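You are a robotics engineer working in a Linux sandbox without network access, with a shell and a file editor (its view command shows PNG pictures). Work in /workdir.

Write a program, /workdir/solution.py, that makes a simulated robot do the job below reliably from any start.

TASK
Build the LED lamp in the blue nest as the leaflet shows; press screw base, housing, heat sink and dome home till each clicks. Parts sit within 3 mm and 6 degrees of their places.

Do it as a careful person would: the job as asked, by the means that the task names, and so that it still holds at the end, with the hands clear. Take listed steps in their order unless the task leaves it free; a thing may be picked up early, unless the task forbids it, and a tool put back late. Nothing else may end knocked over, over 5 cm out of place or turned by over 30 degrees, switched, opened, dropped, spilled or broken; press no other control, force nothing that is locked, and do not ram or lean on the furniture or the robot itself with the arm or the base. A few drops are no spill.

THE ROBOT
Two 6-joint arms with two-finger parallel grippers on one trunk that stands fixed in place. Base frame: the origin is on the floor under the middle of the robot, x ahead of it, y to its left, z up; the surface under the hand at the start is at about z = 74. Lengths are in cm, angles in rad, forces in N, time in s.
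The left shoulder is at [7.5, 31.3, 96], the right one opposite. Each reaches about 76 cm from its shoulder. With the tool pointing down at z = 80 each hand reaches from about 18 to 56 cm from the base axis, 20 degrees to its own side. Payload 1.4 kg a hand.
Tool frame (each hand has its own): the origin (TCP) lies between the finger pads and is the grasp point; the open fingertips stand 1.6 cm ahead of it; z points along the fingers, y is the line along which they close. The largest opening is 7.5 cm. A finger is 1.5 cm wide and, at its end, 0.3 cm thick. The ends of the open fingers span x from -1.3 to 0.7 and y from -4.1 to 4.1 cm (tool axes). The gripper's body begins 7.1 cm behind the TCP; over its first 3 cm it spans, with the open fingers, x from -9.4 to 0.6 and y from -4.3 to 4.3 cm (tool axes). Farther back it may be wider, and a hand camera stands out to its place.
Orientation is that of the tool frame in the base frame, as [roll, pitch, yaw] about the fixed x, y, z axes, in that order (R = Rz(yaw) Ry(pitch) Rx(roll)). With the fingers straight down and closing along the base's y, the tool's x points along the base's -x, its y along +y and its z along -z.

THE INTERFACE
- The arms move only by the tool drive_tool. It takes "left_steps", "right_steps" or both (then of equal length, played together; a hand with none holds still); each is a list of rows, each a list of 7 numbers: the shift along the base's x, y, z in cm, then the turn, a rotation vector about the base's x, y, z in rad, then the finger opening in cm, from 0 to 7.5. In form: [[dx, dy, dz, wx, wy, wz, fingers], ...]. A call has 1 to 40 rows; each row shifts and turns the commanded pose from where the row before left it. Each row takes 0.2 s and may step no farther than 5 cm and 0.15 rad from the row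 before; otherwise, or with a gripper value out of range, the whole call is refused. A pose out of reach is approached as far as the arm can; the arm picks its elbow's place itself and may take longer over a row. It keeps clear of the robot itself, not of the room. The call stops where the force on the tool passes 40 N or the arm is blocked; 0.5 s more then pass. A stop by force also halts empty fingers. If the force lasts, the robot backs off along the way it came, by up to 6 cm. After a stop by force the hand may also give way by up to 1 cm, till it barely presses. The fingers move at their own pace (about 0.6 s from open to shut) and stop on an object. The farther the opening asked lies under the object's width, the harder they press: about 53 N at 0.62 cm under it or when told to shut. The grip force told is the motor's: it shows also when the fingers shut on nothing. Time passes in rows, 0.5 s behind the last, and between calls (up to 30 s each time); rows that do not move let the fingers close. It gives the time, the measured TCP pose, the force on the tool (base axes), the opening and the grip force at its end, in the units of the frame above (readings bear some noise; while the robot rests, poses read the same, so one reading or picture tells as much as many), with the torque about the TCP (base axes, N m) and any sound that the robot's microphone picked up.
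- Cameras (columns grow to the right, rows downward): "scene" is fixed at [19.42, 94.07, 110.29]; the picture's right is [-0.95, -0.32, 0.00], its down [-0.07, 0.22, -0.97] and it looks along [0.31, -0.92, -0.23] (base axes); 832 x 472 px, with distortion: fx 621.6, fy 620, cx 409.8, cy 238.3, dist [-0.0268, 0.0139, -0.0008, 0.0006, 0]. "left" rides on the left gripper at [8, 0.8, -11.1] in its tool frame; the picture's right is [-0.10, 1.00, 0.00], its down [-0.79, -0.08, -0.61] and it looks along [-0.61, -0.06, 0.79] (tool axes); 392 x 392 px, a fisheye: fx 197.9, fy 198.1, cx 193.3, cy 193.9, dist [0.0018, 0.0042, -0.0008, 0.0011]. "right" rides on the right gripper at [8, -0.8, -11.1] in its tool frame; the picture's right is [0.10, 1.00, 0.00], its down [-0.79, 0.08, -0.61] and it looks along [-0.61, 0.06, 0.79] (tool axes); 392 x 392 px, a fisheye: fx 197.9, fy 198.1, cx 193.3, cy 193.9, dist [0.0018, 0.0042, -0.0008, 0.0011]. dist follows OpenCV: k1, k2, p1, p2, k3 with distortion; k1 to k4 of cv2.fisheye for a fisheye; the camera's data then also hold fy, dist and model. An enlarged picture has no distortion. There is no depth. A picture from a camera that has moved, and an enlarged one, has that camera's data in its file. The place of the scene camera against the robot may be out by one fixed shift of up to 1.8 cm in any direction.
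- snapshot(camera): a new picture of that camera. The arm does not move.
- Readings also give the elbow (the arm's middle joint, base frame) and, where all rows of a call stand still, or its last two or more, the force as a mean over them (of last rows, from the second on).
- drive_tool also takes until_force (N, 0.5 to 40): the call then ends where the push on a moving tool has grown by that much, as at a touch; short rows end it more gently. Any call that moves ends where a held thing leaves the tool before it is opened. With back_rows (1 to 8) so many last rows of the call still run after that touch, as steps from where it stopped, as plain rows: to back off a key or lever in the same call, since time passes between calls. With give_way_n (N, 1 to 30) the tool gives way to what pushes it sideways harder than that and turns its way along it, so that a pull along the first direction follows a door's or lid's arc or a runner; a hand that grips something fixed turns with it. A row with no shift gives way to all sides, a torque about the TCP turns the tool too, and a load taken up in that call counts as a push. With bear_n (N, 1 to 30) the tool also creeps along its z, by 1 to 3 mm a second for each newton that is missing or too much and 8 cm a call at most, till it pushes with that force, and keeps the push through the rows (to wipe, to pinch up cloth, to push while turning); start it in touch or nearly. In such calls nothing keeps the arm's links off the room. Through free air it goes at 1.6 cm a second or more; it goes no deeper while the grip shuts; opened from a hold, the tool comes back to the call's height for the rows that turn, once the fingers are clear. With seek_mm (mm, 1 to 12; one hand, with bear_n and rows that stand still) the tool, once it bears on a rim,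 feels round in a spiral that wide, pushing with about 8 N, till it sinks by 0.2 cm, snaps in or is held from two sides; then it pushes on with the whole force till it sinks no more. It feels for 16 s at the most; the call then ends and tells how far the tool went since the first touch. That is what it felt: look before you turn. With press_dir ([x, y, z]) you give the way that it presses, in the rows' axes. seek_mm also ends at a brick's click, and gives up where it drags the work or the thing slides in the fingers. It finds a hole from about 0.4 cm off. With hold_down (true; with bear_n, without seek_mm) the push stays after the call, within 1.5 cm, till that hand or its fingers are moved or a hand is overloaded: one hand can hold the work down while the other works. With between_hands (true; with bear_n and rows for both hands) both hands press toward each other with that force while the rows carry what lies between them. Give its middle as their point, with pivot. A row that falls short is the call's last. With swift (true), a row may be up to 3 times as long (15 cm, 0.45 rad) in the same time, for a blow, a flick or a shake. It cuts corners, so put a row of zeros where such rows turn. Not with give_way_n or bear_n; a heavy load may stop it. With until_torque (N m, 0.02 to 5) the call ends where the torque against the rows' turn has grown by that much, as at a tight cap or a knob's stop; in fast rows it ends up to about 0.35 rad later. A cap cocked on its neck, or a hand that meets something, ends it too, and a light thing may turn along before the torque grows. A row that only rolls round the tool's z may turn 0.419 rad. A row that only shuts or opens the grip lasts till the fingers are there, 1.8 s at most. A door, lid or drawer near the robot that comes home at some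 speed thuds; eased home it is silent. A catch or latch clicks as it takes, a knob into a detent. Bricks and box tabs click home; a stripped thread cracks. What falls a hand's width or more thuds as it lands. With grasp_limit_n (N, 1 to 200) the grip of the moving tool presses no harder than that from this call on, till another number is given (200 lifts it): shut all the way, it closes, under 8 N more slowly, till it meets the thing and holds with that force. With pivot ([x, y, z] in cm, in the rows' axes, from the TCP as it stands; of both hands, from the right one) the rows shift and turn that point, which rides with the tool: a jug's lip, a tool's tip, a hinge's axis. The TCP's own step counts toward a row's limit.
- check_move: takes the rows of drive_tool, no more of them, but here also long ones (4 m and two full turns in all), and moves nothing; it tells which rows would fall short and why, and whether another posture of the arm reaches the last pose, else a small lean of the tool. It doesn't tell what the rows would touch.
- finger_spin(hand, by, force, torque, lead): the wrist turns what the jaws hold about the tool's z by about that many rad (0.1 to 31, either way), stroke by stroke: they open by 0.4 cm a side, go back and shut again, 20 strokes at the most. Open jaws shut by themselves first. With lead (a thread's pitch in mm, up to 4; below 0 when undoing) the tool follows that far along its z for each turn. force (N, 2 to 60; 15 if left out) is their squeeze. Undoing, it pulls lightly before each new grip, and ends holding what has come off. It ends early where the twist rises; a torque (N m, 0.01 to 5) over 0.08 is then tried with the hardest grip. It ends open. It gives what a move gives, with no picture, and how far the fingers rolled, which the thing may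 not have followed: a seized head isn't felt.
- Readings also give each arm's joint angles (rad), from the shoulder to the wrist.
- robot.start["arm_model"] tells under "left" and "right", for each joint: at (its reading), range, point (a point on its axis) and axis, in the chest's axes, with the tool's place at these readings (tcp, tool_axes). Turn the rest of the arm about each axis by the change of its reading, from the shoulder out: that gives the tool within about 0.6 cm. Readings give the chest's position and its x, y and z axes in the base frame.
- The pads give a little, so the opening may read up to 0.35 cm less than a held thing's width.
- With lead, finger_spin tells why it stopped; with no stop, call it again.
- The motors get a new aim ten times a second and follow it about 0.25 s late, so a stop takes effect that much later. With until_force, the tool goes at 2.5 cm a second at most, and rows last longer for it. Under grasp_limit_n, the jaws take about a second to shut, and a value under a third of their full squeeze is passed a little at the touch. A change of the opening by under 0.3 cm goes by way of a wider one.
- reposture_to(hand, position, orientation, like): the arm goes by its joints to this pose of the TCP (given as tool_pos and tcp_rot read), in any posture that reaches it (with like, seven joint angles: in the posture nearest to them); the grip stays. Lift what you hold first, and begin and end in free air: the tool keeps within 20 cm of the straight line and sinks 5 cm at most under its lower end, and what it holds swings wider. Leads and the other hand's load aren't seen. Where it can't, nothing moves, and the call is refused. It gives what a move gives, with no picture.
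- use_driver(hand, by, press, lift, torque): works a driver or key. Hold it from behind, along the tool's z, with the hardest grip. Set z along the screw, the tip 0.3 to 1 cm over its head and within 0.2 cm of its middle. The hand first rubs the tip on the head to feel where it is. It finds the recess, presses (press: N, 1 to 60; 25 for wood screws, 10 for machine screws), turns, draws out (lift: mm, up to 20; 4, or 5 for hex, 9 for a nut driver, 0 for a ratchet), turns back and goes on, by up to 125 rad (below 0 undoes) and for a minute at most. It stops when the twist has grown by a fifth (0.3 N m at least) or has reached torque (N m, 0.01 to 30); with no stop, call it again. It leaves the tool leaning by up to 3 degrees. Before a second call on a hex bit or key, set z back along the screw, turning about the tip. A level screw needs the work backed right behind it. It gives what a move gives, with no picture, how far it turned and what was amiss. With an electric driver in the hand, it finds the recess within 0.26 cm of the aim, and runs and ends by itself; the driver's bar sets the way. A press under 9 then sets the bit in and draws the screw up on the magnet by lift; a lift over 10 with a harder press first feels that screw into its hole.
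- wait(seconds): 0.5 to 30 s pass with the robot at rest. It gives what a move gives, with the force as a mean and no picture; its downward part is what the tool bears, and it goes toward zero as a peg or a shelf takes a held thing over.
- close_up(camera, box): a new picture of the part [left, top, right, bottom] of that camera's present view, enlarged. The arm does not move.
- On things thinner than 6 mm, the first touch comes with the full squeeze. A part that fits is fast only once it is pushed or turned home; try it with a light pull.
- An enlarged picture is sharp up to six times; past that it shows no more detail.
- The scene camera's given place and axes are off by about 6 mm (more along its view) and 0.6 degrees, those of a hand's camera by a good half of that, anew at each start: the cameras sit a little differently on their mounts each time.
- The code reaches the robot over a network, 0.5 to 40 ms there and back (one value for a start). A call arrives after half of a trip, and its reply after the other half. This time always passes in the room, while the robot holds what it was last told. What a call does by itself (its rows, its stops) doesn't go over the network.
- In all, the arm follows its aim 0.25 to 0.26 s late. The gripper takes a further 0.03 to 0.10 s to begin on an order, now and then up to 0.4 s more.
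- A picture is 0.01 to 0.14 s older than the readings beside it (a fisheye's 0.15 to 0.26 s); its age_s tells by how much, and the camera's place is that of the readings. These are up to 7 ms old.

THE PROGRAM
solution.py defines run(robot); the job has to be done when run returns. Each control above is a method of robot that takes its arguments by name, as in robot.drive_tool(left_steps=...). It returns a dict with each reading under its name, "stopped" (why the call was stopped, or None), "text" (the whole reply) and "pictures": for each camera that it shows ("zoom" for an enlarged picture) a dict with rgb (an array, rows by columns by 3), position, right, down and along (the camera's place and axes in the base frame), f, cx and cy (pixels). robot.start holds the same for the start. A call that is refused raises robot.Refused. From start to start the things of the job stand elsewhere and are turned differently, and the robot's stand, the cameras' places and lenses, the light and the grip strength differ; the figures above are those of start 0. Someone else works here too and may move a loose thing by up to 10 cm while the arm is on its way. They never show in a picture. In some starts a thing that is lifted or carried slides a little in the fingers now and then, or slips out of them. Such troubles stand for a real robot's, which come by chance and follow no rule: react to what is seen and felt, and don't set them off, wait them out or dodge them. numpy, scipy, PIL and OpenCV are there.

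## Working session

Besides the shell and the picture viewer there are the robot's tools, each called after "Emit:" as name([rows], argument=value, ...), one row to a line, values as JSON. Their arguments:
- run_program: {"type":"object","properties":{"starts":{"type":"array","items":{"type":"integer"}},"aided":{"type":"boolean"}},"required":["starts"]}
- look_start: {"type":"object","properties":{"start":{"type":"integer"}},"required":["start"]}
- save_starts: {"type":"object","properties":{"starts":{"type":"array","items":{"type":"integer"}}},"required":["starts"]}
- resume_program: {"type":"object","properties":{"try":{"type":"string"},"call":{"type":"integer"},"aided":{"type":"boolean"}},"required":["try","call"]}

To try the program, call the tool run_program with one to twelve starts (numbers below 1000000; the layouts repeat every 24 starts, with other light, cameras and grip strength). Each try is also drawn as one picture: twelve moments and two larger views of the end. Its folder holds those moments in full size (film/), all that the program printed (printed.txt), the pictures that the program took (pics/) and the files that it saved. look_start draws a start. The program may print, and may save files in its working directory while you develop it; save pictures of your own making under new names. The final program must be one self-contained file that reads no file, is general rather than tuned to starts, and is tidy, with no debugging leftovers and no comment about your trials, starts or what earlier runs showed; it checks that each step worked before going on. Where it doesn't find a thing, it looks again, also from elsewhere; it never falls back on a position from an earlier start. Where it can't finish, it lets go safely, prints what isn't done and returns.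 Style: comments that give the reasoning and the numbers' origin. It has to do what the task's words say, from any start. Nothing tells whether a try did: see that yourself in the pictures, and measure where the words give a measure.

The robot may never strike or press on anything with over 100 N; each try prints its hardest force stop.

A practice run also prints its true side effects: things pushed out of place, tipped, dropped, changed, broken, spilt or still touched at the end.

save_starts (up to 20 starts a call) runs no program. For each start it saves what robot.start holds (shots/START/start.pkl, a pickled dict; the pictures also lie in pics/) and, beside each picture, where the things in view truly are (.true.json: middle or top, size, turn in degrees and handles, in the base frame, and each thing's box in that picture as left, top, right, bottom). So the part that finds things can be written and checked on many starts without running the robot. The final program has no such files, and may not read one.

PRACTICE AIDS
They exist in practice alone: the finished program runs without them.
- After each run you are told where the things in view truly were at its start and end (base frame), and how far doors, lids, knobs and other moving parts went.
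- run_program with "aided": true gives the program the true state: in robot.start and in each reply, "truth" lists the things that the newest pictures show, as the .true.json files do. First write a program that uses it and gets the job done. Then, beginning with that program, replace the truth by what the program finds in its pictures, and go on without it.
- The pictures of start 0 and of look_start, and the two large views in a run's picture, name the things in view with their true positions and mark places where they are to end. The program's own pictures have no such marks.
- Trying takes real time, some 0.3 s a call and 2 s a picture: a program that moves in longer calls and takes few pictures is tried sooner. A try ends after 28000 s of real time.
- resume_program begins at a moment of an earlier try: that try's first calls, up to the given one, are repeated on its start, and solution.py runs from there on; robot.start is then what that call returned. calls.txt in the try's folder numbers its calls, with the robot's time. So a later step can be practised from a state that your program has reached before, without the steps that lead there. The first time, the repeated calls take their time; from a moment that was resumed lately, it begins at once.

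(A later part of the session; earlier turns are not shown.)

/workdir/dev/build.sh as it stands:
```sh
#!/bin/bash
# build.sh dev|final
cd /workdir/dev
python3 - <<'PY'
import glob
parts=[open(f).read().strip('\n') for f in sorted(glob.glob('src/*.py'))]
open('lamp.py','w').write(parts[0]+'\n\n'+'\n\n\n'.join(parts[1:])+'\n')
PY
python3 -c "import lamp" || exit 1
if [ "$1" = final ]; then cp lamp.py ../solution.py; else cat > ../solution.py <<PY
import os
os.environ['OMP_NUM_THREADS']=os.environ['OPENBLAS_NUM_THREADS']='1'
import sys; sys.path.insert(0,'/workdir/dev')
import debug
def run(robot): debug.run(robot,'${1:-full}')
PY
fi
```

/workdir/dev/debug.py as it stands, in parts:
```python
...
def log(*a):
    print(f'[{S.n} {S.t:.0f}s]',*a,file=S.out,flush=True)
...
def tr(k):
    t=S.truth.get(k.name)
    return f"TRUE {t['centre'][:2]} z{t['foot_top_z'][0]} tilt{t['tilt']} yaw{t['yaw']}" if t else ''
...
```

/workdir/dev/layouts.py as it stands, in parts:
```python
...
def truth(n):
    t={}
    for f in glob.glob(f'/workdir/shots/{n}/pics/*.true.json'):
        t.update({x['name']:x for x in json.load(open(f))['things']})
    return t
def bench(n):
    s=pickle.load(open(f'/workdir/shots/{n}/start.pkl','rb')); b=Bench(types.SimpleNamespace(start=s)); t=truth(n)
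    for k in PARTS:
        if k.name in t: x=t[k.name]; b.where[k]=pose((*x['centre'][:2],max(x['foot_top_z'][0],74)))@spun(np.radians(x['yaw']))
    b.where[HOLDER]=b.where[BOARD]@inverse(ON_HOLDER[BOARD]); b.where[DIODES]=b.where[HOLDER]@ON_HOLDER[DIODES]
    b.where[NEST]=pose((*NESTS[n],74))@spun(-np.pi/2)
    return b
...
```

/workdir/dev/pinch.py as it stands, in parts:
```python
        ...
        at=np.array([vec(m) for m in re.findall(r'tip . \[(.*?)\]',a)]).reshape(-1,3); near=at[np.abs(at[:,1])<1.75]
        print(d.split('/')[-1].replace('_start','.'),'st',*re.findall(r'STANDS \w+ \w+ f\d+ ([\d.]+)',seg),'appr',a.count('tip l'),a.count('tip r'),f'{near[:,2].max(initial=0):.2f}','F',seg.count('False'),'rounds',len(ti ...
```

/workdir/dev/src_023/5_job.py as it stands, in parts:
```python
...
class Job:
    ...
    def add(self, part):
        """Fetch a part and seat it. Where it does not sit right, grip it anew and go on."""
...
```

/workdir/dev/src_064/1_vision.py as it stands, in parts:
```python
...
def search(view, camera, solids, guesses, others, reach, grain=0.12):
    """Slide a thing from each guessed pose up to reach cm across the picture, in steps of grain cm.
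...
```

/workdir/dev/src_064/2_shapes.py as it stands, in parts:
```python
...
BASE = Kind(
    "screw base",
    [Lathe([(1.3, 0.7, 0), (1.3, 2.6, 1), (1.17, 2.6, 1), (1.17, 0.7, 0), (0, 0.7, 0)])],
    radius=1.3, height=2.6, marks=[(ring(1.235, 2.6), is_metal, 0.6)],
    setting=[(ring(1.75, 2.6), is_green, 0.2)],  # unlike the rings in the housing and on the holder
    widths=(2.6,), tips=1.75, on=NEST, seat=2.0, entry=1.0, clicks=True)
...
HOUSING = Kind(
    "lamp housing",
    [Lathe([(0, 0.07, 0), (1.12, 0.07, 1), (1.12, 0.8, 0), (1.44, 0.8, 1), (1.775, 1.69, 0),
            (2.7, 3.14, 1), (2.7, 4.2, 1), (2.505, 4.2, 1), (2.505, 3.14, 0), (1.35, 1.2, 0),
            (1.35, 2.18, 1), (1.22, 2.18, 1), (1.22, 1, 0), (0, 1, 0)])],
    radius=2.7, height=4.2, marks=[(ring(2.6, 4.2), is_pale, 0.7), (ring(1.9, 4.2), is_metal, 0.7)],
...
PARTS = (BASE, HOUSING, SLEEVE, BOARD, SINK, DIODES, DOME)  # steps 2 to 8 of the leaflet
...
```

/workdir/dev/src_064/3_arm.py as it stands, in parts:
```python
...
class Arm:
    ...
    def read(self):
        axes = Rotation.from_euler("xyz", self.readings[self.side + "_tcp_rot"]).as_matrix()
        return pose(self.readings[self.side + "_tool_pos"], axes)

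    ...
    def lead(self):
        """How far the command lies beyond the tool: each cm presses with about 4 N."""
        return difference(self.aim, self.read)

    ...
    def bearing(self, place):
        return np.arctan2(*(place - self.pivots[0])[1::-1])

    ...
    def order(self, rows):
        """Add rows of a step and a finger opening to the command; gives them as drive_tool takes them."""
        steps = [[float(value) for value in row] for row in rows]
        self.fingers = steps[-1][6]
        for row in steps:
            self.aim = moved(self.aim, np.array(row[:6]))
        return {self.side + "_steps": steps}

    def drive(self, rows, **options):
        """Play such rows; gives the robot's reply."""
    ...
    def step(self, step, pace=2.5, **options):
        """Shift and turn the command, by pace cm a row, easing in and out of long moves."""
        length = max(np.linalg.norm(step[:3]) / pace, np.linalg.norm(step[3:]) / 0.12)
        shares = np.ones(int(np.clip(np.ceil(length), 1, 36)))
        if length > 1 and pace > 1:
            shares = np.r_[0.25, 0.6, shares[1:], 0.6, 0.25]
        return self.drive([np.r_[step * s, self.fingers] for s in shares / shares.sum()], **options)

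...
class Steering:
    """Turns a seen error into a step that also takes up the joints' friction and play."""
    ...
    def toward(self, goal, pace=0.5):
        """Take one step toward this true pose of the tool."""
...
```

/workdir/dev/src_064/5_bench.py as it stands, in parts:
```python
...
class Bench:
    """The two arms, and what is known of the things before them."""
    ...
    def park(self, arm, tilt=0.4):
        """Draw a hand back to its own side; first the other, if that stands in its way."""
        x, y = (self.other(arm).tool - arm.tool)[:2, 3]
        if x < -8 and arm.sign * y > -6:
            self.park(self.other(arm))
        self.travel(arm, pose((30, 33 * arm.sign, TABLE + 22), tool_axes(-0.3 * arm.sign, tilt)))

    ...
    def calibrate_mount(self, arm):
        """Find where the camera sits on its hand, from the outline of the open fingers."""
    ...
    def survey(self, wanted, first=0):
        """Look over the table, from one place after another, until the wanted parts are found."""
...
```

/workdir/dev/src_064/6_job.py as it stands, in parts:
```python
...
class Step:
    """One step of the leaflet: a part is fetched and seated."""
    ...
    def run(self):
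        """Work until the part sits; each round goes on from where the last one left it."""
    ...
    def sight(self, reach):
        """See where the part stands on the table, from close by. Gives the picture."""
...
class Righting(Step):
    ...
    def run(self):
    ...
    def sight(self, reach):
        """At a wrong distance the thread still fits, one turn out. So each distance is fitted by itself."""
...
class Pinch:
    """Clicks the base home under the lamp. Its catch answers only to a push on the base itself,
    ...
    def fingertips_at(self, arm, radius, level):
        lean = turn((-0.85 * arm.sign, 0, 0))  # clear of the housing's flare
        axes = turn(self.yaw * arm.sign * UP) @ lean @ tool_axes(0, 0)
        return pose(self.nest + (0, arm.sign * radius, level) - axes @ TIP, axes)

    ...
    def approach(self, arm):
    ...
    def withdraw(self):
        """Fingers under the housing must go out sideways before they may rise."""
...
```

```bash
cd /workdir/dev; cat > t_roll.py <<'E'
import glob,re,sys
import numpy as np
np.set_printoptions(precision=2,suppress=True,linewidth=200,floatmode='fixed',sign=' ')
def w(a,p): return (a+p/2)%p-p/2
def nums(s): return np.array([float(x) for x in s.split()])
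def pinches(runs):
  for d in sorted(sum([glob.glob(f'/workdir/runs/{r}_start*') for r in runs],[])):
    try: L=open(d+'/log.txt').read().split('\n')
    except: continue
    cur=None
    for l in L:
        m=re.search(r'TRUE \[([^\]]*)\] z([\d.]+) tilt(\d+) yaw(-?[\d.]+)',l)
        if '] PRESS ' in l and m: cur=dict(d=d.split('/')[-1],y0=float(m.group(4)),l=[],r=[],bear=False,nest=m.group(1),snap=False)
        elif cur is None: continue
        elif '] BEAR' in l: cur['bear']=True
        elif '] tip ' in l and cur['bear']:
            t=re.search(r'tip (.) \[([^\]]*)\] lead \[([^\]]*)\]',l); cur[t.group(1)].append(np.r_[nums(t.group(2)),nums(t.group(3)),w(float(m.group(4))-cur['y0'],360),float(m.group(3))])
        elif 'PRESSED' in l:
            cur['ok']='[]' in l.split('TRUE')[0]; cur['dy']=w(float(m.group(4))-cur['y0'],360); cur['l']=np.array(cur['l']); cur['r']=np.array(cur['r']); yield cur; cur=None
if __name__=='__main__':
  A=[]
  for c in pinches(sys.argv[1:]):
    l,r=c['l'],c['r']
    if not len(l): continue
    n=min(len(l),len(r)); l,r=l[:n],r[:n]
    gap=l[:,1]-r[:,1]; i=np.argmax(gap<gap.min()+0.08)
    est=np.degrees(((r[-1,0]-r[i,0])-(l[-1,0]-l[i,0]))/2.6)
    print(c['d'],c['nest'],int(c['ok']),f"dy{c['dy']:+3.0f} pre{l[i,6]:+3.0f} est{est:+3.0f} n{n:2d}/{i:2d} gap{gap.min():.2f} lx",l[[i,-1],0],'rx',r[[i,-1],0],'z',l[[i,-1],2],r[[i,-1],2],'tilt',int(l[:,7].max()))
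    A.append((c['dy'],c['ok']))
  A=np.array(A); print(len(A),'mean',A.mean(0),'rms',np.sqrt((A[:,0]**2).mean()))
E
python3 t_roll.py 058 061 062
```

```text
058_start216 50.9, 5.0 1 dy +5 pre +1 est +4 n 7/ 3 gap3.09 lx [ 0.10  0.09] rx [ 0.00  0.17] z [ 3.82  3.65] [ 3.79  3.77] tilt 1
058_start218 46.0, 0.0 1 dy -1 pre -1 est +2 n 5/ 3 gap3.04 lx [ 0.27  0.21] rx [-0.13 -0.10] z [ 3.89  3.79] [ 3.81  3.74] tilt 1
058_start219 46.0, -5.0 1 dy +3 pre +1 est +2 n 7/ 4 gap3.06 lx [ 0.18  0.11] rx [ 0.03  0.04] z [ 3.88  3.75] [ 3.72  3.72] tilt 1
058_start220 51.0, 10.0 1 dy +2 pre +0 est -0 n 5/ 1 gap3.08 lx [-0.14 -0.04] rx [ 0.04  0.12] z [ 3.88  3.73] [ 4.07  3.67] tilt 2
058_start221 46.0, 5.0 1 dy +1 pre +1 est +1 n 5/ 3 gap3.05 lx [ 0.19  0.15] rx [ 0.22  0.24] z [ 4.03  3.87] [ 3.94  3.87] tilt 1
058_start222 51.0, 10.0 1 dy +0 pre +0 est +0 n 8/ 7 gap3.09 lx [ 0.08  0.08] rx [ 0.08  0.08] z [ 3.61  3.61] [ 3.69  3.69] tilt 2
058_start223 46.0, -0.1 1 dy +1 pre +0 est +1 n 7/ 2 gap3.06 lx [ 0.04  0.09] rx [ 0.05  0.13] z [ 3.85  3.75] [ 3.96  3.79] tilt 3
058_start224 46.0, 5.0 1 dy +0 pre +1 est -1 n 8/ 5 gap3.10 lx [ 0.04  0.07] rx [ 0.19  0.17] z [ 3.81  3.77] [ 3.74  3.62] tilt 2
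058_start225 51.0, -5.0 0 dy -2 pre -4 est +3 n 5/ 3 gap3.07 lx [ 0.18  0.03] rx [-0.00 -0.02] z [ 3.88  3.64] [ 3.66  3.65] tilt 2
058_start225 51.0, -5.1 0 dy +7 pre -1 est +9 n 9/ 2 gap2.98 lx [ 0.12  0.00] rx [-0.12  0.17] z [ 3.99  3.63] [ 3.94  3.60] tilt 4
058_start225 51.0, -5.0 0 dy +0 pre +0 est +3 n12/ 2 gap3.02 lx [ 0.07  0.15] rx [-0.07  0.15] z [ 4.03  3.64] [ 3.96  3.63] tilt 0
058_start225 51.0, -5.0 0 dy +0 pre +0 est +4 n12/ 3 gap3.00 lx [ 0.10  0.13] rx [-0.07  0.12] z [ 3.97  3.64] [ 3.79  3.60] tilt 0
058_start225 51.0, -5.0 0 dy +0 pre +0 est -4 n11/ 5 gap3.02 lx [ 0.08  0.14] rx [ 0.22  0.10] z [ 3.80  3.64] [ 3.84  3.60] tilt 0
058_start226 51.0, 0.0 1 dy -3 pre +2 est -4 n 5/ 1 gap3.14 lx [-0.16  0.01] rx [ 0.08  0.09] z [ 3.79  3.72] [ 3.90  3.77] tilt 2
058_start227 46.0, -5.0 1 dy +6 pre +0 est +4 n 6/ 2 gap3.04 lx [ 0.11  0.08] rx [ 0.00  0.17] z [ 3.94  3.83] [ 3.93  3.82] tilt 1
061_start240 50.9, 5.0 1 dy +4 pre +0 est +4 n11/ 6 gap3.13 lx [-0.01  0.03] rx [ 0.01  0.25] z [ 3.69  3.70] [ 3.69  3.69] tilt 2
061_start244 51.0, 9.9 1 dy +2 pre +2 est +0 n 3/ 2 gap3.10 lx [-0.03 -0.03] rx [ 0.08  0.08] z [ 3.93  3.93] [ 4.07  4.07] tilt 1
061_start245 46.0, 5.0 1 dy -1 pre -1 est +2 n 8/ 4 gap3.05 lx [ 0.25  0.20] rx [ 0.09  0.13] z [ 3.77  3.62] [ 3.82  3.67] tilt 1
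061_start248 46.0, 5.0 1 dy +4 pre +0 est +2 n 5/ 1 gap3.06 lx [-0.03  0.06] rx [ 0.06  0.24] z [ 3.97  3.74] [ 3.97  3.90] tilt 1
061_start251 46.0, -5.0 1 dy +1 pre +1 est +0 n 4/ 3 gap3.21 lx [ 0.08  0.08] rx [ 0.24  0.24] z [ 3.88  3.88] [ 4.04  4.04] tilt 1
061_start36 51.0, 0.0 1 dy +5 pre +3 est +1 n 5/ 3 gap3.05 lx [ 0.17  0.16] rx [ 0.07  0.11] z [ 3.81  3.80] [ 3.88  3.86] tilt 2
061_start37 51.1, 0.0 0 dy -1 pre +0 est -0 n18/ 8 gap3.10 lx [ 0.07  0.08] rx [ 0.16  0.16] z [ 3.61  3.62] [ 3.68  3.68] tilt 1
061_start37 51.0, 0.0 0 dy +4 pre +1 est +6 n 8/ 4 gap3.05 lx [ 0.10  0.01] rx [-0.03  0.15] z [ 3.75  3.61] [ 3.98  3.63] tilt 1
061_start37 51.0, 0.0 1 dy -1 pre +0 est +0 n 3/ 2 gap3.11 lx [ 0.10  0.10] rx [-0.03 -0.03] z [ 3.93  3.93] [ 3.89  3.89] tilt 1
061_start39 46.1, 5.0 1 dy +0 pre +0 est +0 n 5/ 4 gap3.20 lx [ 0.20  0.20] rx [-0.01 -0.01] z [ 3.89  3.89] [ 3.98  3.98] tilt 3
061_start47 46.1, 5.1 1 dy -3 pre +0 est -2 n 9/ 6 gap3.04 lx [ 0.06  0.09] rx [ 0.18  0.13] z [ 3.84  3.77] [ 3.79  3.65] tilt 1
062_start253 51.0, 0.0 1 dy -2 pre +0 est -1 n 5/ 3 gap3.20 lx [ 0.02  0.03] rx [ 0.19  0.16] z [ 3.92  3.92] [ 4.05  3.97] tilt 1
062_start255 46.0, 5.0 0 dy +0 pre -1 est -2 n 7/ 2 gap3.02 lx [-0.03  0.10] rx [ 0.05  0.11] z [ 3.88  3.64] [ 3.68  3.64] tilt 2
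062_start255 46.0, 5.0 1 dy +0 pre +0 est +1 n 5/ 3 gap3.06 lx [ 0.14  0.14] rx [-0.04 -0.01] z [ 3.79  3.76] [ 3.70  3.64] tilt 1
062_start258 51.0, -0.1 1 dy -1 pre +1 est -3 n 6/ 3 gap3.04 lx [ 0.02  0.13] rx [ 0.20  0.16] z [ 4.05  4.06] [ 4.04  3.78] tilt 2
062_start260 46.0, 0.0 0 dy -1 pre +0 est -1 n 9/ 5 gap3.05 lx [ 0.16  0.13] rx [ 0.18  0.11] z [ 3.87  3.60] [ 3.80  3.60] tilt 1
062_start260 46.0, 0.0 0 dy -1 pre +0 est -0 n 9/ 6 gap3.05 lx [ 0.09  0.12] rx [ 0.03  0.05] z [ 3.69  3.61] [ 3.66  3.64] tilt 1
062_start260 46.0, 0.0 1 dy -5 pre -2 est -2 n 7/ 3 gap3.02 lx [-0.02  0.08] rx [ 0.04  0.06] z [ 3.92  3.84] [ 3.88  3.82] tilt 3
062_start261 51.0, 5.0 0 dy -1 pre +0 est -1 n11/ 9 gap3.06 lx [ 0.07  0.10] rx [ 0.19  0.19] z [ 3.65  3.64] [ 3.60  3.61] tilt 0
062_start261 51.0, 5.0 1 dy +0 pre +0 est -0 n 5/ 2 gap3.09 lx [-0.03  0.01] rx [-0.06 -0.02] z [ 4.01  3.99] [ 4.01  3.85] tilt 1
062_start262 46.0, -5.0 1 dy +0 pre -1 est +1 n 7/ 4 gap3.03 lx [ 0.17  0.17] rx [-0.05  0.00] z [ 3.79  3.74] [ 3.74  3.71] tilt 1
062_start264 51.0, 5.0 1 dy +6 pre +1 est +5 n 9/ 3 gap3.08 lx [ 0.07  0.08] rx [-0.07  0.17] z [ 3.72  3.68] [ 3.75  3.73] tilt 3
062_start268 51.0, 10.0 1 dy +4 pre +3 est +3 n 8/ 5 gap3.10 lx [ 0.06 -0.05] rx [ 0.15  0.17] z [ 3.73  3.60] [ 3.74  3.70] tilt 2
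062_start270 51.0, 10.0 1 dy +3 pre +2 est -1 n 6/ 2 gap3.12 lx [-0.09 -0.02] rx [ 0.04  0.07] z [ 3.86  3.68] [ 3.79  3.75] tilt 3
062_start272 46.0, 5.0 1 dy +4 pre +2 est +1 n 6/ 4 gap3.08 lx [ 0.08  0.07] rx [ 0.23  0.27] z [ 3.92  3.90] [ 4.06  4.05] tilt 1
062_start275 45.9, -5.0 1 dy -1 pre +0 est +0 n 6/ 5 gap3.09 lx [ 0.07  0.07] rx [ 0.15  0.15] z [ 3.96  3.96] [ 3.76  3.76] tilt 4
41 mean [ 0.93  0.73] rms 2.8797018815893547
```

```bash
cd /workdir/dev; cat >> exps.py <<'E'
def pinches(P):
    import debug
    from debug import log
    b=Bench(P)
    for a in b.arms: b.calibrate_mount(a)
    b.survey(PARTS); Step(b,BASE).run(); Step(b,HOUSING).run()
    b.lamp_stands=lambda arm:True
    def bear(self,v):
        log('BEAR',self.yaw,'V',v); mid=np.zeros(2); touched=False
        for _ in range(24):
            if self.loose and BASE in self.bench.caught or min(arm.lead[2] for arm in self.arms) < -1.8: return
            tips = np.array([self.sight(arm) for arm in self.arms])
            if tips[:, 2].max() < 3.65: return
            if v==2 and not touched and tips[0,1]-tips[1,1]<3.25: touched=True; mid=tips[:,0].copy()
            creep = [max(arm.lead[2] + 0.1, 0) for arm in self.arms]
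            higher = tips[:, 2] + creep - min(tips[:, 2].min(), self.LEVEL - 0.1)
            slack = [-arm.sign * arm.lead[1] < 0.9 for arm in self.arms]
            for arm, tip, high, loose, m in zip(self.arms, tips, higher, slack, mid):
                inward = 0.2 * (loose and higher.max() < 0.2)
                down = min(high, 0.25) * (high > 0.08) if any(slack) or higher.max() > 0.2 else 0.25
                ff = 0.5*abs(np.tan(arm.bearing(self.nest)))*inward*(v>0)
                arm.step(np.array([-0.5 * (tip[0]-m)-ff, -inward * arm.sign, -down, 0, 0, 0]))
    for k in range(9):
        p=Pinch(b); b.in_work=BASE; L,R=b.arms
        if k==0:
            for a in b.arms: b.park(a)
        log('PRESS',debug.tr(HOUSING),'loose',p.loose)
        for a in b.arms: p.approach(a)
        bear(p,k%3)
        for a in b.arms: p.sight(a)
        log('PRESSED',[] if BASE in b.caught else 'no',debug.tr(HOUSING))
        left,right=([np.r_[((0,0.25*a.sign*(1 if a is L else 4),0,0,0,0)-a.lead)/8,0]]*8 for a in b.arms)
        L.drive(left,**R.order(right))
        for _ in range(16):
            if BASE in b.caught and L.lead[1]>-0.9: L.step(np.array([0,-0.1,0,0,0,0.]))
        p.withdraw()
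E
./build.sh pinches
```

```text
(no output)
```

Emit:
run_program(starts=[216,217,218,220,221,225,226,227,37,65,62,69], aided=true)

```text
start 216: the program ran to its end; ended at 759 s after 880 calls; force stops 0; side effects: none; picture: runs/066_start216/film.png
truly, at the start (base frame, cm): driver sleeve middle [56.1, 6.1, 76.2], turned -142.0 degrees; driver board middle [52.2, 27.2, 77.7], turned -110.0 degrees; diode board middle [53.9, 32.1, 76.3], turned -110.0 degrees; screw base middle [32.2, 14.1, 75.3], turned 134.0 degrees; lamp housing middle [46.1, 13.4, 76.1], turned 85.0 degrees; heat sink middle [37.6, -4.6, 75.0], turned -111.0 degrees; diffuser dome middle [44.8, -16.3, 75.9], turned -89.0 degrees; parts holder middle [52.2, 27.2, 75.0], turned -110.0 degrees
truly, at the end (base frame, cm): driver sleeve middle [56.1, 6.1, 76.2], turned -142.0 degrees; driver board middle [52.2, 27.2, 77.7], turned -110.0 degrees; diode board middle [53.9, 32.1, 76.3], turned -110.0 degrees; screw base middle [51.0, 4.9, 77.3], turned 137.0 degrees; lamp housing middle [51.0, 4.9, 79.9], turned 81.0 degrees; heat sink middle [37.6, -4.6, 75.0], turned -111.0 degrees; diffuser dome middle [44.8, -16.3, 75.9], turned -89.0 degrees; parts holder middle [52.2, 27.2, 75.0], turned -110.0 degrees; leaflet middle [75.1, 10.3, 87.3], turned -105.0 degrees
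real 976s cpu 47s done 2

start 217: the program ran to its end; ended at 804 s after 942 calls; force stops 0; side effects: none; picture: runs/066_start217/film.png
truly, at the start (base frame, cm): driver sleeve middle [33.8, -28.3, 76.2], turned -19.0 degrees; driver board middle [48.8, 15.6, 77.7], turned -103.0 degrees; diode board middle [49.9, 20.7, 76.3], turned -103.0 degrees; screw base middle [26.4, 16.2, 75.3], turned 82.0 degrees; lamp housing middle [47.0, -25.2, 76.1], turned 115.0 degrees; heat sink middle [33.7, 2.6, 75.0], turned -5.0 degrees; diffuser dome middle [26.7, -9.1, 75.9], turned -170.0 degrees; parts holder middle [48.8, 15.6, 75.0], turned -103.0 degrees; leaflet middle [69.2, -6.5, 87.3], turned -98.0 degrees
truly, at the end (base frame, cm): driver sleeve middle [33.8, -28.3, 76.2], turned -19.0 degrees; driver board middle [48.8, 15.6, 77.7], turned -103.0 degrees; diode board middle [49.9, 20.7, 76.3], turned -103.0 degrees; screw base middle [46.0, -5.0, 77.3], turned 106.0 degrees; lamp housing middle [46.0, -5.0, 79.9], turned 154.0 degrees; heat sink middle [33.7, 2.6, 75.0], turned -5.0 degrees; diffuser dome middle [26.7, -9.1, 75.9], turned -170.0 degrees; parts holder middle [48.8, 15.6, 75.0], turned -103.0 degrees; leaflet middle [69.2, -6.5, 87.3], turned -98.0 degrees
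Trouble: the lamp housing is not where it was seen.
Trouble: the lamp housing is not where it was seen.
real 1010s cpu 64s done 2

start 218: the program ran to its end; ended at 719 s after 818 calls; force stops 0; side effects: none; picture: runs/066_start218/film.png
truly, at the start (base frame, cm): driver sleeve middle [58.6, 6.5, 76.2], turned 54.0 degrees; driver board middle [49.7, 23.1, 77.7], turned -98.0 degrees; diode board middle [50.4, 28.2, 76.3], turned -98.0 degrees; screw base middle [40.1, -7.2, 75.3], turned 163.0 degrees; lamp housing middle [46.1, -15.8, 76.1], turned 50.0 degrees; heat sink middle [31.4, -3.4, 75.0], turned 56.0 degrees; diffuser dome middle [37.8, 8.3, 75.9], turned -123.0 degrees; parts holder middle [49.7, 23.1, 75.0], turned -98.0 degrees
truly, at the end (base frame, cm): driver sleeve middle [58.6, 6.5, 76.2], turned 54.0 degrees; driver board middle [49.7, 23.1, 77.7], turned -98.0 degrees; diode board middle [50.4, 28.2, 76.3], turned -98.0 degrees; screw base middle [46.0, 0.0, 77.3], turned 163.0 degrees; lamp housing middle [46.0, 0.0, 79.9], turned 63.0 degrees; heat sink middle [31.4, -3.4, 75.0], turned 56.0 degrees; diffuser dome middle [37.8, 8.3, 75.9], turned -123.0 degrees; parts holder middle [49.7, 23.1, 75.0], turned -98.0 degrees; leaflet middle [77.6, -2.5, 87.3], turned -87.0 degrees
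real 911s cpu 44s done 2

start 220: the program ran to its end; ended at 774 s after 888 calls; force stops 0; side effects: none; picture: runs/066_start220/film.png
truly, at the start (base frame, cm): driver sleeve middle [52.2, -5.6, 76.2], turned -127.0 degrees; driver board middle [45.6, 32.3, 77.7], turned -101.0 degrees; diode board middle [46.6, 37.4, 76.3], turned -101.0 degrees; screw base middle [64.2, 6.4, 75.3], turned -175.0 degrees; lamp housing middle [40.6, 12.1, 76.1], turned 91.0 degrees; heat sink middle [38.6, -13.6, 75.0], turned 59.0 degrees; diffuser dome middle [57.7, 6.1, 75.9], turned 18.0 degrees; parts holder middle [45.6, 32.3, 75.0], turned -101.0 degrees
truly, at the end (base frame, cm): driver sleeve middle [52.2, -5.6, 76.2], turned -127.0 degrees; driver board middle [45.6, 32.3, 77.7], turned -101.0 degrees; diode board middle [46.6, 37.4, 76.3], turned -101.0 degrees; screw base middle [51.0, 9.9, 77.3], turned -174.0 degrees; lamp housing middle [51.0, 9.9, 79.9], turned 97.0 degrees; heat sink middle [38.6, -13.6, 75.0], turned 59.0 degrees; diffuser dome middle [57.7, 6.1, 75.9], turned 18.0 degrees; parts holder middle [45.6, 32.3, 75.0], turned -101.0 degrees; leaflet middle [79.6, 7.1, 87.3], turned -88.0 degrees
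real 956s cpu 49s done 2

start 221: the program ran to its end; ended at 761 s after 931 calls; force stops 0; side effects: none; picture: runs/066_start221/film.png
truly, at the start (base frame, cm): driver sleeve middle [57.8, 4.6, 76.2], turned 119.0 degrees; driver board middle [49.2, 25.3, 77.7], turned -99.0 degrees; diode board middle [50.1, 30.4, 76.3], turned -99.0 degrees; screw base middle [31.0, 2.5, 75.3], turned 7.0 degrees; lamp housing middle [46.6, -9.8, 76.1], turned 3.0 degrees; heat sink middle [30.4, -8.6, 75.0], turned 0.0 degrees; diffuser dome middle [34.4, 9.5, 75.9], turned 63.0 degrees; parts holder middle [49.2, 25.3, 75.0], turned -99.0 degrees
truly, at the end (base frame, cm): driver sleeve middle [57.8, 4.6, 76.2], turned 119.0 degrees; driver board middle [49.2, 25.3, 77.7], turned -99.0 degrees; diode board middle [50.1, 30.4, 76.3], turned -99.0 degrees; screw base middle [46.0, 5.0, 77.3], turned 14.0 degrees; lamp housing middle [46.0, 5.0, 79.9], turned 9.0 degrees; heat sink middle [30.4, -8.6, 75.0], turned 0.0 degrees; diffuser dome middle [34.4, 9.5, 75.9], turned 63.0 degrees; parts holder middle [49.2, 25.3, 75.0], turned -99.0 degrees; leaflet middle [76.1, -0.6, 87.3], turned -106.0 degrees
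real 989s cpu 52s done 2

start 225: the program ran to its end; ended at 864 s after 1030 calls; force stops 0; side effects: none; picture: runs/066_start225/film.png
truly, at the start (base frame, cm): driver sleeve middle [39.5, -11.9, 76.2], turned 34.0 degrees; driver board middle [40.2, 6.4, 77.7], turned -107.0 degrees; diode board middle [41.8, 11.4, 76.3], turned -107.0 degrees; screw base middle [32.1, -10.9, 75.3], turned 55.0 degrees; lamp housing middle [56.1, 9.2, 76.1], turned -43.0 degrees; heat sink middle [49.9, -20.7, 75.0], turned -103.0 degrees; diffuser dome middle [51.2, -38.0, 75.9], turned 152.0 degrees; parts holder middle [40.2, 6.4, 75.0], turned -107.0 degrees
truly, at the end (base frame, cm): driver sleeve middle [39.5, -11.9, 76.2], turned 34.0 degrees; driver board middle [40.2, 6.4, 77.7], turned -107.0 degrees; diode board middle [41.8, 11.4, 76.3], turned -107.0 degrees; screw base middle [51.0, -5.0, 77.3], turned 46.0 degrees; lamp housing middle [51.0, -5.0, 79.9], turned -56.0 degrees; heat sink middle [49.9, -20.7, 75.0], turned -103.0 degrees; diffuser dome middle [51.2, -38.0, 75.9], turned 152.0 degrees; parts holder middle [40.2, 6.4, 75.0], turned -107.0 degrees; leaflet middle [79.8, 4.7, 87.3], turned -91.0 degrees
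real 1068s cpu 55s done 2

start 226: the program ran to its end; ended at 797 s after 962 calls; force stops 0; side effects: none; picture: runs/066_start226/film.png
truly, at the start (base frame, cm): driver sleeve middle [45.5, -9.9, 76.2], turned 47.0 degrees; driver board middle [43.7, 21.7, 77.7], turned -119.0 degrees; diode board middle [46.2, 26.3, 76.3], turned -119.0 degrees; screw base middle [63.1, 7.5, 75.3], turned -155.0 degrees; lamp housing middle [63.2, -1.8, 76.1], turned 23.0 degrees; heat sink middle [34.4, -18.7, 75.0], turned -59.0 degrees; diffuser dome middle [44.3, -17.4, 75.9], turned 97.0 degrees; parts holder middle [43.7, 21.7, 75.0], turned -119.0 degrees
truly, at the end (base frame, cm): driver sleeve middle [45.5, -9.9, 76.2], turned 47.0 degrees; driver board middle [43.7, 21.7, 77.7], turned -119.0 degrees; diode board middle [46.2, 26.3, 76.3], turned -119.0 degrees; screw base middle [51.0, 0.0, 77.3], turned -164.0 degrees; lamp housing middle [51.0, 0.0, 79.9], turned 34.0 degrees; heat sink middle [34.4, -18.7, 75.0], turned -59.0 degrees; diffuser dome middle [44.3, -17.4, 75.9], turned 97.0 degrees; parts holder middle [43.7, 21.7, 75.0], turned -119.0 degrees; leaflet middle [82.0, -6.6, 87.3], turned -85.0 degrees
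real 1054s cpu 53s done 2

start 227: the program ran to its end; ended at 704 s after 793 calls; force stops 0; side effects: none; picture: runs/066_start227/film.png
truly, at the start (base frame, cm): driver sleeve middle [53.2, -33.8, 76.2], turned -72.0 degrees; driver board middle [35.1, 15.6, 77.7], turned -57.0 degrees; diode board middle [32.2, 19.9, 76.3], turned -57.0 degrees; screw base middle [31.0, -16.3, 75.3], turned -35.0 degrees; lamp housing middle [54.1, -25.9, 76.1], turned 111.0 degrees; heat sink middle [53.2, 6.9, 75.0], turned 127.0 degrees; diffuser dome middle [54.8, -11.8, 75.9], turned -88.0 degrees; parts holder middle [35.1, 15.6, 75.0], turned -57.0 degrees
truly, at the end (base frame, cm): driver sleeve middle [53.2, -33.8, 76.2], turned -72.0 degrees; driver board middle [35.1, 15.6, 77.7], turned -57.0 degrees; diode board middle [32.2, 19.9, 76.3], turned -57.0 degrees; screw base middle [46.0, -5.0, 77.3], turned -42.0 degrees; lamp housing middle [46.0, -5.0, 79.9], turned 150.0 degrees; heat sink middle [53.2, 6.9, 75.0], turned 127.0 degrees; diffuser dome middle [54.8, -11.8, 75.9], turned -88.0 degrees; parts holder middle [35.1, 15.6, 75.0], turned -57.0 degrees; leaflet middle [75.9, -3.2, 87.3], turned -92.0 degrees
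real 875s cpu 46s done 2

start 37: the program ran to its end; ended at 814 s after 916 calls; force stops 0; side effects: none; picture: runs/066_start37/film.png
truly, at the start (base frame, cm): driver sleeve middle [55.9, -19.0, 76.2], turned -31.0 degrees; driver board middle [52.3, 16.9, 77.7], turned -78.0 degrees; diode board middle [51.3, 22.0, 76.3], turned -78.0 degrees; screw base middle [65.5, -6.4, 75.3], turned -95.0 degrees; lamp housing middle [53.7, -11.8, 76.1], turned 98.0 degrees; heat sink middle [53.0, -30.3, 75.0], turned -56.0 degrees; diffuser dome middle [44.3, -19.3, 75.9], turned -3.0 degrees; parts holder middle [52.3, 16.9, 75.0], turned -78.0 degrees
truly, at the end (base frame, cm): driver sleeve middle [55.9, -19.0, 76.2], turned -31.0 degrees; driver board middle [52.3, 16.9, 77.7], turned -78.0 degrees; diode board middle [51.3, 22.0, 76.3], turned -78.0 degrees; screw base middle [51.0, 0.0, 77.3], turned -53.0 degrees; lamp housing middle [51.0, 0.0, 79.9], turned 111.0 degrees; heat sink middle [53.0, -30.3, 75.0], turned -56.0 degrees; diffuser dome middle [44.3, -19.3, 75.9], turned -3.0 degrees; parts holder middle [52.3, 16.9, 75.0], turned -78.0 degrees; leaflet middle [81.6, 1.3, 87.3], turned -99.0 degrees
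real 992s cpu 55s done 2

start 65: the program ran to its end; ended at 727 s after 857 calls; force stops 0; side effects: none; picture: runs/066_start65/film.png
truly, at the start (base frame, cm): driver sleeve middle [29.1, -1.5, 76.2], turned 59.0 degrees; driver board middle [57.0, 20.8, 77.7], turned -67.0 degrees; diode board middle [55.0, 25.6, 76.3], turned -67.0 degrees; screw base middle [40.1, 7.3, 75.3], turned -107.0 degrees; lamp housing middle [59.8, 3.6, 76.1], turned 151.0 degrees; heat sink middle [43.8, -23.2, 75.0], turned -69.0 degrees; diffuser dome middle [51.1, -13.4, 75.9], turned 51.0 degrees
truly, at the end (base frame, cm): driver sleeve middle [29.1, -1.5, 76.2], turned 59.0 degrees; driver board middle [57.0, 20.8, 77.7], turned -67.0 degrees; diode board middle [55.0, 25.6, 76.3], turned -67.0 degrees; screw base middle [51.0, 0.0, 77.4], turned -112.0 degrees; lamp housing middle [51.0, 0.0, 80.0], turned 140.0 degrees; heat sink middle [43.8, -23.2, 75.0], turned -69.0 degrees; diffuser dome middle [51.1, -13.4, 75.9], turned 51.0 degrees; parts holder middle [57.0, 20.8, 75.0], turned -67.0 degrees; leaflet middle [80.2, 2.4, 87.3], turned -74.0 degrees
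real 929s cpu 47s done 2

start 62: the program ran to its end; ended at 738 s after 859 calls; force stops 0; side effects: none; picture: runs/066_start62/film.png
truly, at the start (base frame, cm): driver sleeve middle [50.6, -13.6, 76.2], turned -40.0 degrees; driver board middle [42.4, 29.1, 77.7], turned -110.0 degrees; diode board middle [44.1, 34.0, 76.3], turned -110.0 degrees; screw base middle [54.8, 18.9, 75.3], turned -86.0 degrees; lamp housing middle [64.5, -14.7, 76.1], turned -73.0 degrees; heat sink middle [32.5, 2.1, 75.0], turned -137.0 degrees; diffuser dome middle [53.8, 0.2, 75.9], turned 76.0 degrees; parts holder middle [42.4, 29.1, 75.0], turned -110.0 degrees
truly, at the end (base frame, cm): driver sleeve middle [50.6, -13.6, 76.2], turned -40.0 degrees; driver board middle [42.4, 29.1, 77.7], turned -110.0 degrees; diode board middle [44.1, 34.0, 76.3], turned -110.0 degrees; screw base middle [46.0, 10.0, 77.3], turned -101.0 degrees; lamp housing middle [46.0, 10.0, 79.9], turned -43.0 degrees; heat sink middle [32.5, 2.1, 75.0], turned -137.0 degrees; diffuser dome middle [53.8, 0.2, 75.9], turned 76.0 degrees; parts holder middle [42.4, 29.1, 75.0], turned -110.0 degrees; leaflet middle [74.8, 17.8, 87.3], turned -103.0 degrees
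real 923s cpu 48s done 2

start 69: the program ran to its end; ended at 809 s after 940 calls; force stops 0; side effects: none; picture: runs/066_start69/film.png
truly, at the start (base frame, cm): driver sleeve middle [41.2, 0.1, 76.2], turned 124.0 degrees; driver board middle [53.7, 24.7, 77.7], turned -103.0 degrees; diode board middle [54.8, 29.7, 76.3], turned -103.0 degrees; screw base middle [35.8, 34.7, 75.3], turned 54.0 degrees; lamp housing middle [43.0, 11.8, 76.1], turned 83.0 degrees; heat sink middle [59.3, -13.1, 75.0], turned -160.0 degrees; diffuser dome middle [61.0, 6.6, 75.9], turned 177.0 degrees; parts holder middle [53.7, 24.7, 75.0], turned -103.0 degrees
truly, at the end (base frame, cm): driver sleeve middle [41.2, 0.1, 76.2], turned 124.0 degrees; driver board middle [53.7, 24.7, 77.7], turned -103.0 degrees; diode board middle [54.8, 29.7, 76.3], turned -103.0 degrees; screw base middle [51.0, 5.0, 77.3], turned 21.0 degrees; lamp housing middle [51.0, 5.0, 79.9], turned 85.0 degrees; heat sink middle [59.3, -13.1, 75.0], turned -160.0 degrees; diffuser dome middle [61.0, 6.6, 75.9], turned 177.0 degrees; parts holder middle [53.7, 24.7, 75.0], turned -103.0 degrees; leaflet middle [81.5, -1.7, 87.3], turned -108.0 degrees
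real 994s cpu 50s done 2
```

```bash
cd /workdir/dev; sed -i "s/elif '\] BEAR' in l: cur\['bear'\]=True/elif '] BEAR' in l: cur['bear']=True; cur['v']=l.split('V ')[-1] if 'V ' in l else '0'/; s/snap=False)/loose='loose False' not in l)/" t_roll.py; cat > t_roll2.py <<'E'
from t_roll import *
C=[c for c in pinches(sys.argv[1:]) if len(c['l'])]
for v in sorted({c['v'] for c in C}):
    S=[c for c in C if c['v']==v and c['loose']]
    dy=np.array([c['dy'] for c in S]); print('V',v,len(S),'ok',sum(c['ok'] for c in S),'mean %.1f rms %.1f'%(dy.mean(),np.sqrt((dy**2).mean())),' '.join(f"{c['dy']:+.0f}{'' if c['ok'] else '!'}" for c in S),'x end',np.mean([[c['l'][-1,0],c['r'][-1,0]] for c in S],0),'tilt',np.mean([c['l'][:,7].max() for c in S]).round(1))
print('not loose',[(c['d'][9:],c['dy'],c['ok']) for c in C if not c['loose']])
print('failed',[(c['d'][9:],c['v'],int(c['l'][:,7].max())) for c in C if c['loose'] and not c['ok']])
E
python3 t_roll2.py 066
```

```text
V 0 27 ok 20 mean 0.3 rms 2.0 +0 -1 +0! -1 +1 +1 +1 -1 +0! -1! -3 +1 +0! +0! +7 -2 +0 +3 +3 +0 -2 +0! +0 +1 +2 -3! +2 x end [ 0.06  0.10] tilt 1.3
V 1 19 ok 9 mean -0.1 rms 1.6 +0 -1! +0! +2 +3! +0! -4 +1 +2 -1! +0! +1 +0! -1! -2 +0 -1! -2 +1! x end [-0.04 -0.01] tilt 0.8
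V 2 24 ok 13 mean 0.0 rms 1.2 +0 -2 +3 +0! +0! -1 +0! -1! +0 +2 +1 -2! -1! +0! -1 +2! +0! -1! +0 +0 +0 +0 +0! +2 x end [-0.02 -0.00] tilt 0.9
not loose [('216', -2.0, True), ('216', 0.0, True), ('216', 0.0, True), ('216', 0.0, True), ('216', 0.0, True), ('217', 1.0, True), ('217', 0.0, True), ('218', 0.0, True), ('218', 0.0, True), ('218', 0.0, True), ('220', 0.0, True), ('220', 0.0, True), ('220', 0.0, True), ('221', 0.0, True), ('221', 0.0, True), ('225', 0.0, True), ('225', 0.0, True), ('225', 0.0, True), ('225', 0.0, True), ('225', 0.0, True), ('225', 0.0, True), ('225', 0.0, True), ('225', 0.0, True), ('226', 0.0, True), ('226', 0.0, True), ('227', 0.0, True), ('37', -1.0, True), ('37', 0.0, True), ('37', 0.0, True), ('37', 0.0, True), ('62', 0.0, True), ('65', 0.0, True), ('65', 0.0, True), ('69', 0.0, True), ('69', 0.0, True), ('69', 0.0, True), ('69', 0.0, True), ('69', 0.0, True)]
failed [('217', '1', 1), ('217', '2', 0), ('217', '0', 0), ('217', '1', 0), ('217', '2', 0), ('218', '2', 1), ('218', '2', 1), ('220', '1', 1), ('221', '2', 1), ('221', '0', 0), ('221', '1', 0), ('221', '2', 0), ('221', '0', 0), ('226', '2', 1), ('226', '0', 1), ('226', '0', 2), ('227', '2', 1), ('227', '1', 1), ('227', '2', 0), ('227', '1', 0), ('227', '2', 1), ('62', '1', 2), ('62', '1', 2), ('62', '0', 0), ('65', '1', 0), ('65', '2', 1), ('69', '0', 1), ('69', '1', 2)]
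```

```bash
cd /workdir/runs; for r in 066_start*; do echo -n "${r#066_start}: "; awk '/\] PRESS /{p=1} p' $r/log.txt | grep -oE "heard: [a-z, ]+|\] PRESS |PRESSED (no|\[\])|BEAR" | sed 's/heard: //; s/\] PRESS /|/; s/PRESSED no/N/; s/PRESSED \[\]/Y/; s/BEAR/b/' | tr '\n' ' '; echo; done; cd ../dev; python3 - <<'E'
from t_roll import *
C=[c for c in pinches(['066']) if c['d'].endswith('t217')]
for c in C[2:5]:
    print(c['v'],c['ok'],c['loose']); print(np.c_[c['l'][:,:6],c['r'][:,:6],c['l'][:,7]][-7:])
E
```

```text
216: | b snap Y | b Y pop | b snap Y | b Y pop | b snap Y | b Y pop | b snap Y | b Y pop | b snap Y pop 
217: | b snap Y | b Y pop | b snap Y | b Y pop | b N | b N | b N | b N | b N 
218: | b snap Y | b Y pop | b snap Y | b Y pop | b snap Y pop | b N | b snap Y | b Y pop | b N 
220: | b snap Y | b Y pop | b snap Y pop | b snap Y | b Y pop | b snap Y | b Y pop | b N | b snap Y pop 
221: | b snap Y | b Y pop | b N | b N | b N | b N | b N pop | b snap Y | b Y pop 
225: | b snap Y | b Y | b Y | b Y | b Y | b Y | b Y | b Y | b Y 
226: | b snap Y | b Y pop | b N | b N | b snap Y | b Y pop | b N | b snap Y pop | b snap Y 
227: | b snap Y | b Y pop | b N | b snap Y pop | b N | b N | b snap Y pop | b N | b N 
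37: | b snap Y | b Y pop | b snap Y pop | b snap Y pop | b snap Y | b Y pop | b snap Y | b Y | b Y 
62: | b snap Y pop | b N | b snap Y | b Y pop | b N | b snap Y pop | b N | b snap Y pop | b snap Y 
65: | b snap Y pop | b snap Y | b Y pop | b snap Y pop | b N | b N | b snap Y pop | b snap Y | b Y pop 
69: | b N | b N | b snap Y | b Y | b Y | b Y pop | b snap Y | b Y | b Y 
2 True True
[[-0.01  1.78  3.87  0.27  0.16  0.15 -0.03 -1.72  4.03 -0.03 -0.03 -0.34  0.00]
 [ 0.05  1.76  3.86  0.24  0.18 -0.09  0.05 -1.70  4.03 -0.09 -0.06 -0.46  0.00]
 [ 0.15  1.71  3.89  0.09  0.15 -0.13  0.18 -1.55  4.05 -0.25 -0.02 -0.63  1.00]
 [ 0.05  1.71  3.71  0.08  0.02  0.05  0.19 -1.49  3.90 -0.39  0.06 -0.66  2.00]
 [ 0.00  1.59  3.65  0.09 -0.07 -0.03  0.13 -1.50  3.71 -0.40  0.31 -0.66  1.00]
 [ 0.00  1.59  3.63  0.04 -0.23 -0.01  0.13 -1.49  3.69 -0.42  0.48 -0.61  1.00]
 [-0.01  1.57  3.62 -0.05 -0.37 -0.10  0.15 -1.53  3.60 -0.46  0.66 -0.57  1.00]]
0 True False
[[ 0.07  1.51  3.92 -0.05 -0.62 -0.25  0.11 -1.57  3.89 -0.20  0.90 -0.52  0.00]
 [ 0.09  1.51  3.90 -0.10 -0.80 -0.24  0.12 -1.57  3.85 -0.27  1.09 -0.49  0.00]
 [ 0.10  1.50  3.88 -0.16 -0.96 -0.25  0.14 -1.57  3.79 -0.32  1.09 -0.42  0.00]
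 [ 0.10  1.51  3.78 -0.19 -0.97 -0.36  0.17 -1.57  3.62 -0.42  1.09 -0.50  0.00]
 [ 0.09  1.51  3.67 -0.23 -0.95 -0.51  0.19 -1.57  3.47 -0.51  1.08 -0.60  0.00]
 [ 0.08  1.51  3.62 -0.28 -0.96 -0.68  0.20 -1.57  3.35 -0.62  1.09 -0.73  0.00]
 [ 0.08  1.51  3.62 -0.28 -0.96 -0.68  0.20 -1.57  3.35 -0.62  1.09 -0.73  0.00]]
1 False True
[[-0.04  1.56  3.81 -0.04 -0.29 -0.06  0.00 -1.54  3.76 -0.30  0.23 -0.01  0.00]
 [-0.03  1.55  3.79 -0.08 -0.49 -0.15 -0.01 -1.54  3.66 -0.36  0.43 -0.03  0.00]
 [-0.01  1.55  3.75 -0.16 -0.66 -0.25 -0.01 -1.55  3.64 -0.40  0.61 -0.05  0.00]
 [-0.02  1.50  3.73 -0.25 -0.77 -0.28  0.00 -1.59  3.62 -0.47  0.84  0.02  0.00]
 [-0.02  1.50  3.65 -0.32 -0.94 -0.32  0.01 -1.59  3.54 -0.51  1.04  0.00  0.00]
 [-0.02  1.50  3.63 -0.30 -0.93 -0.51  0.00 -1.58  3.52 -0.50  1.04 -0.22  0.00]
 [-0.02  1.50  3.63 -0.30 -0.93 -0.51  0.00 -1.58  3.52 -0.50  1.04 -0.22  0.00]]
```

```bash
cd /workdir/dev; python3 - <<'E'
s=open('exps.py').read()
a=s.index("    for k in range(9):\n        p=Pinch(b)")
s=s[:a]+'''    def bear2(self,v):
        log('BEAR',self.yaw,'V',v); mid=None; most=0.9 if v==3 else 1.25; firm=False
        for _ in range(24):
            if self.loose and BASE in self.bench.caught or min(arm.lead[2] for arm in self.arms) < -1.8: return
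            tips = np.array([self.sight(arm) for arm in self.arms])
            slack = [-arm.sign * arm.lead[1] < most for arm in self.arms]
            firm |= not any(slack)
            if firm and tips[:, 2].max() < 3.65: return
            if mid is None and tips[0,1]-tips[1,1]<3.25: mid=tips[:,0].copy()
            higher = tips[:, 2] - tips[:, 2].min()
            for arm, tip, high, loose, m in zip(self.arms, tips, higher, slack, np.zeros(2) if mid is None else mid):
                inward = 0.2 * (loose and higher.max() < 0.25)
                if firm: up = -0.25*(high>0 or higher.max()<0.15)
                else: up = np.clip(0.7*(3.95-tip[2]),-0.2,0.15)+0.2*inward
                ff = 0.4*abs(np.tan(arm.bearing(self.nest)))*inward
                arm.step(np.array([-0.5 * (tip[0]-m)-ff, -inward * arm.sign, up, 0, 0, 0]))
    for k in range(9):
        p=Pinch(b); b.in_work=BASE; L,R=b.arms
        if k==0:
            for a in b.arms: b.park(a)
        log('PRESS',debug.tr(HOUSING),'loose',p.loose)
        for a in b.arms: p.approach(a)
        v=(3,4,0,3,4,3,4,0,3)[(k+int(P.start['left_tool_pos'][0]*100))%9]
        (bear2 if v else bear)(p,v)
        for a in b.arms: p.sight(a)
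        log('PRESSED',[] if BASE in b.caught else 'no',debug.tr(HOUSING))
        left,right=([np.r_[((0,1.2*a.sign,0,0,0,0)-a.lead)/8,0]]*8 for a in b.arms)
        L.drive(left,**R.order(right))
        log('OUT',BASE in b.caught)
        st=Steering(L)
        for r in (1.9,1.7):
            p.sight(L); st.toward(p.fingertips_at(L,r,4.1))
        for _ in range(12):
            y=p.sight(L)[1]
            if y<1.42 or L.lead[1]<-1.7 or debug.S.truth[HOUSING.name]['tilt']>=2: break
            L.step(np.array([0,-0.2,0.05,0,0,0.]))
        loose=debug.S.truth[HOUSING.name]['tilt']>=1
        log('PUSHED',round(L.lead[1],2),round(y,2),loose)
        (b.caught.discard if loose else b.caught.add)(BASE); b.caught.add(HOUSING)
        p.withdraw()
'''
open('exps.py','w').write(s)
E
./build.sh pinches
```

```text
(no output)
```

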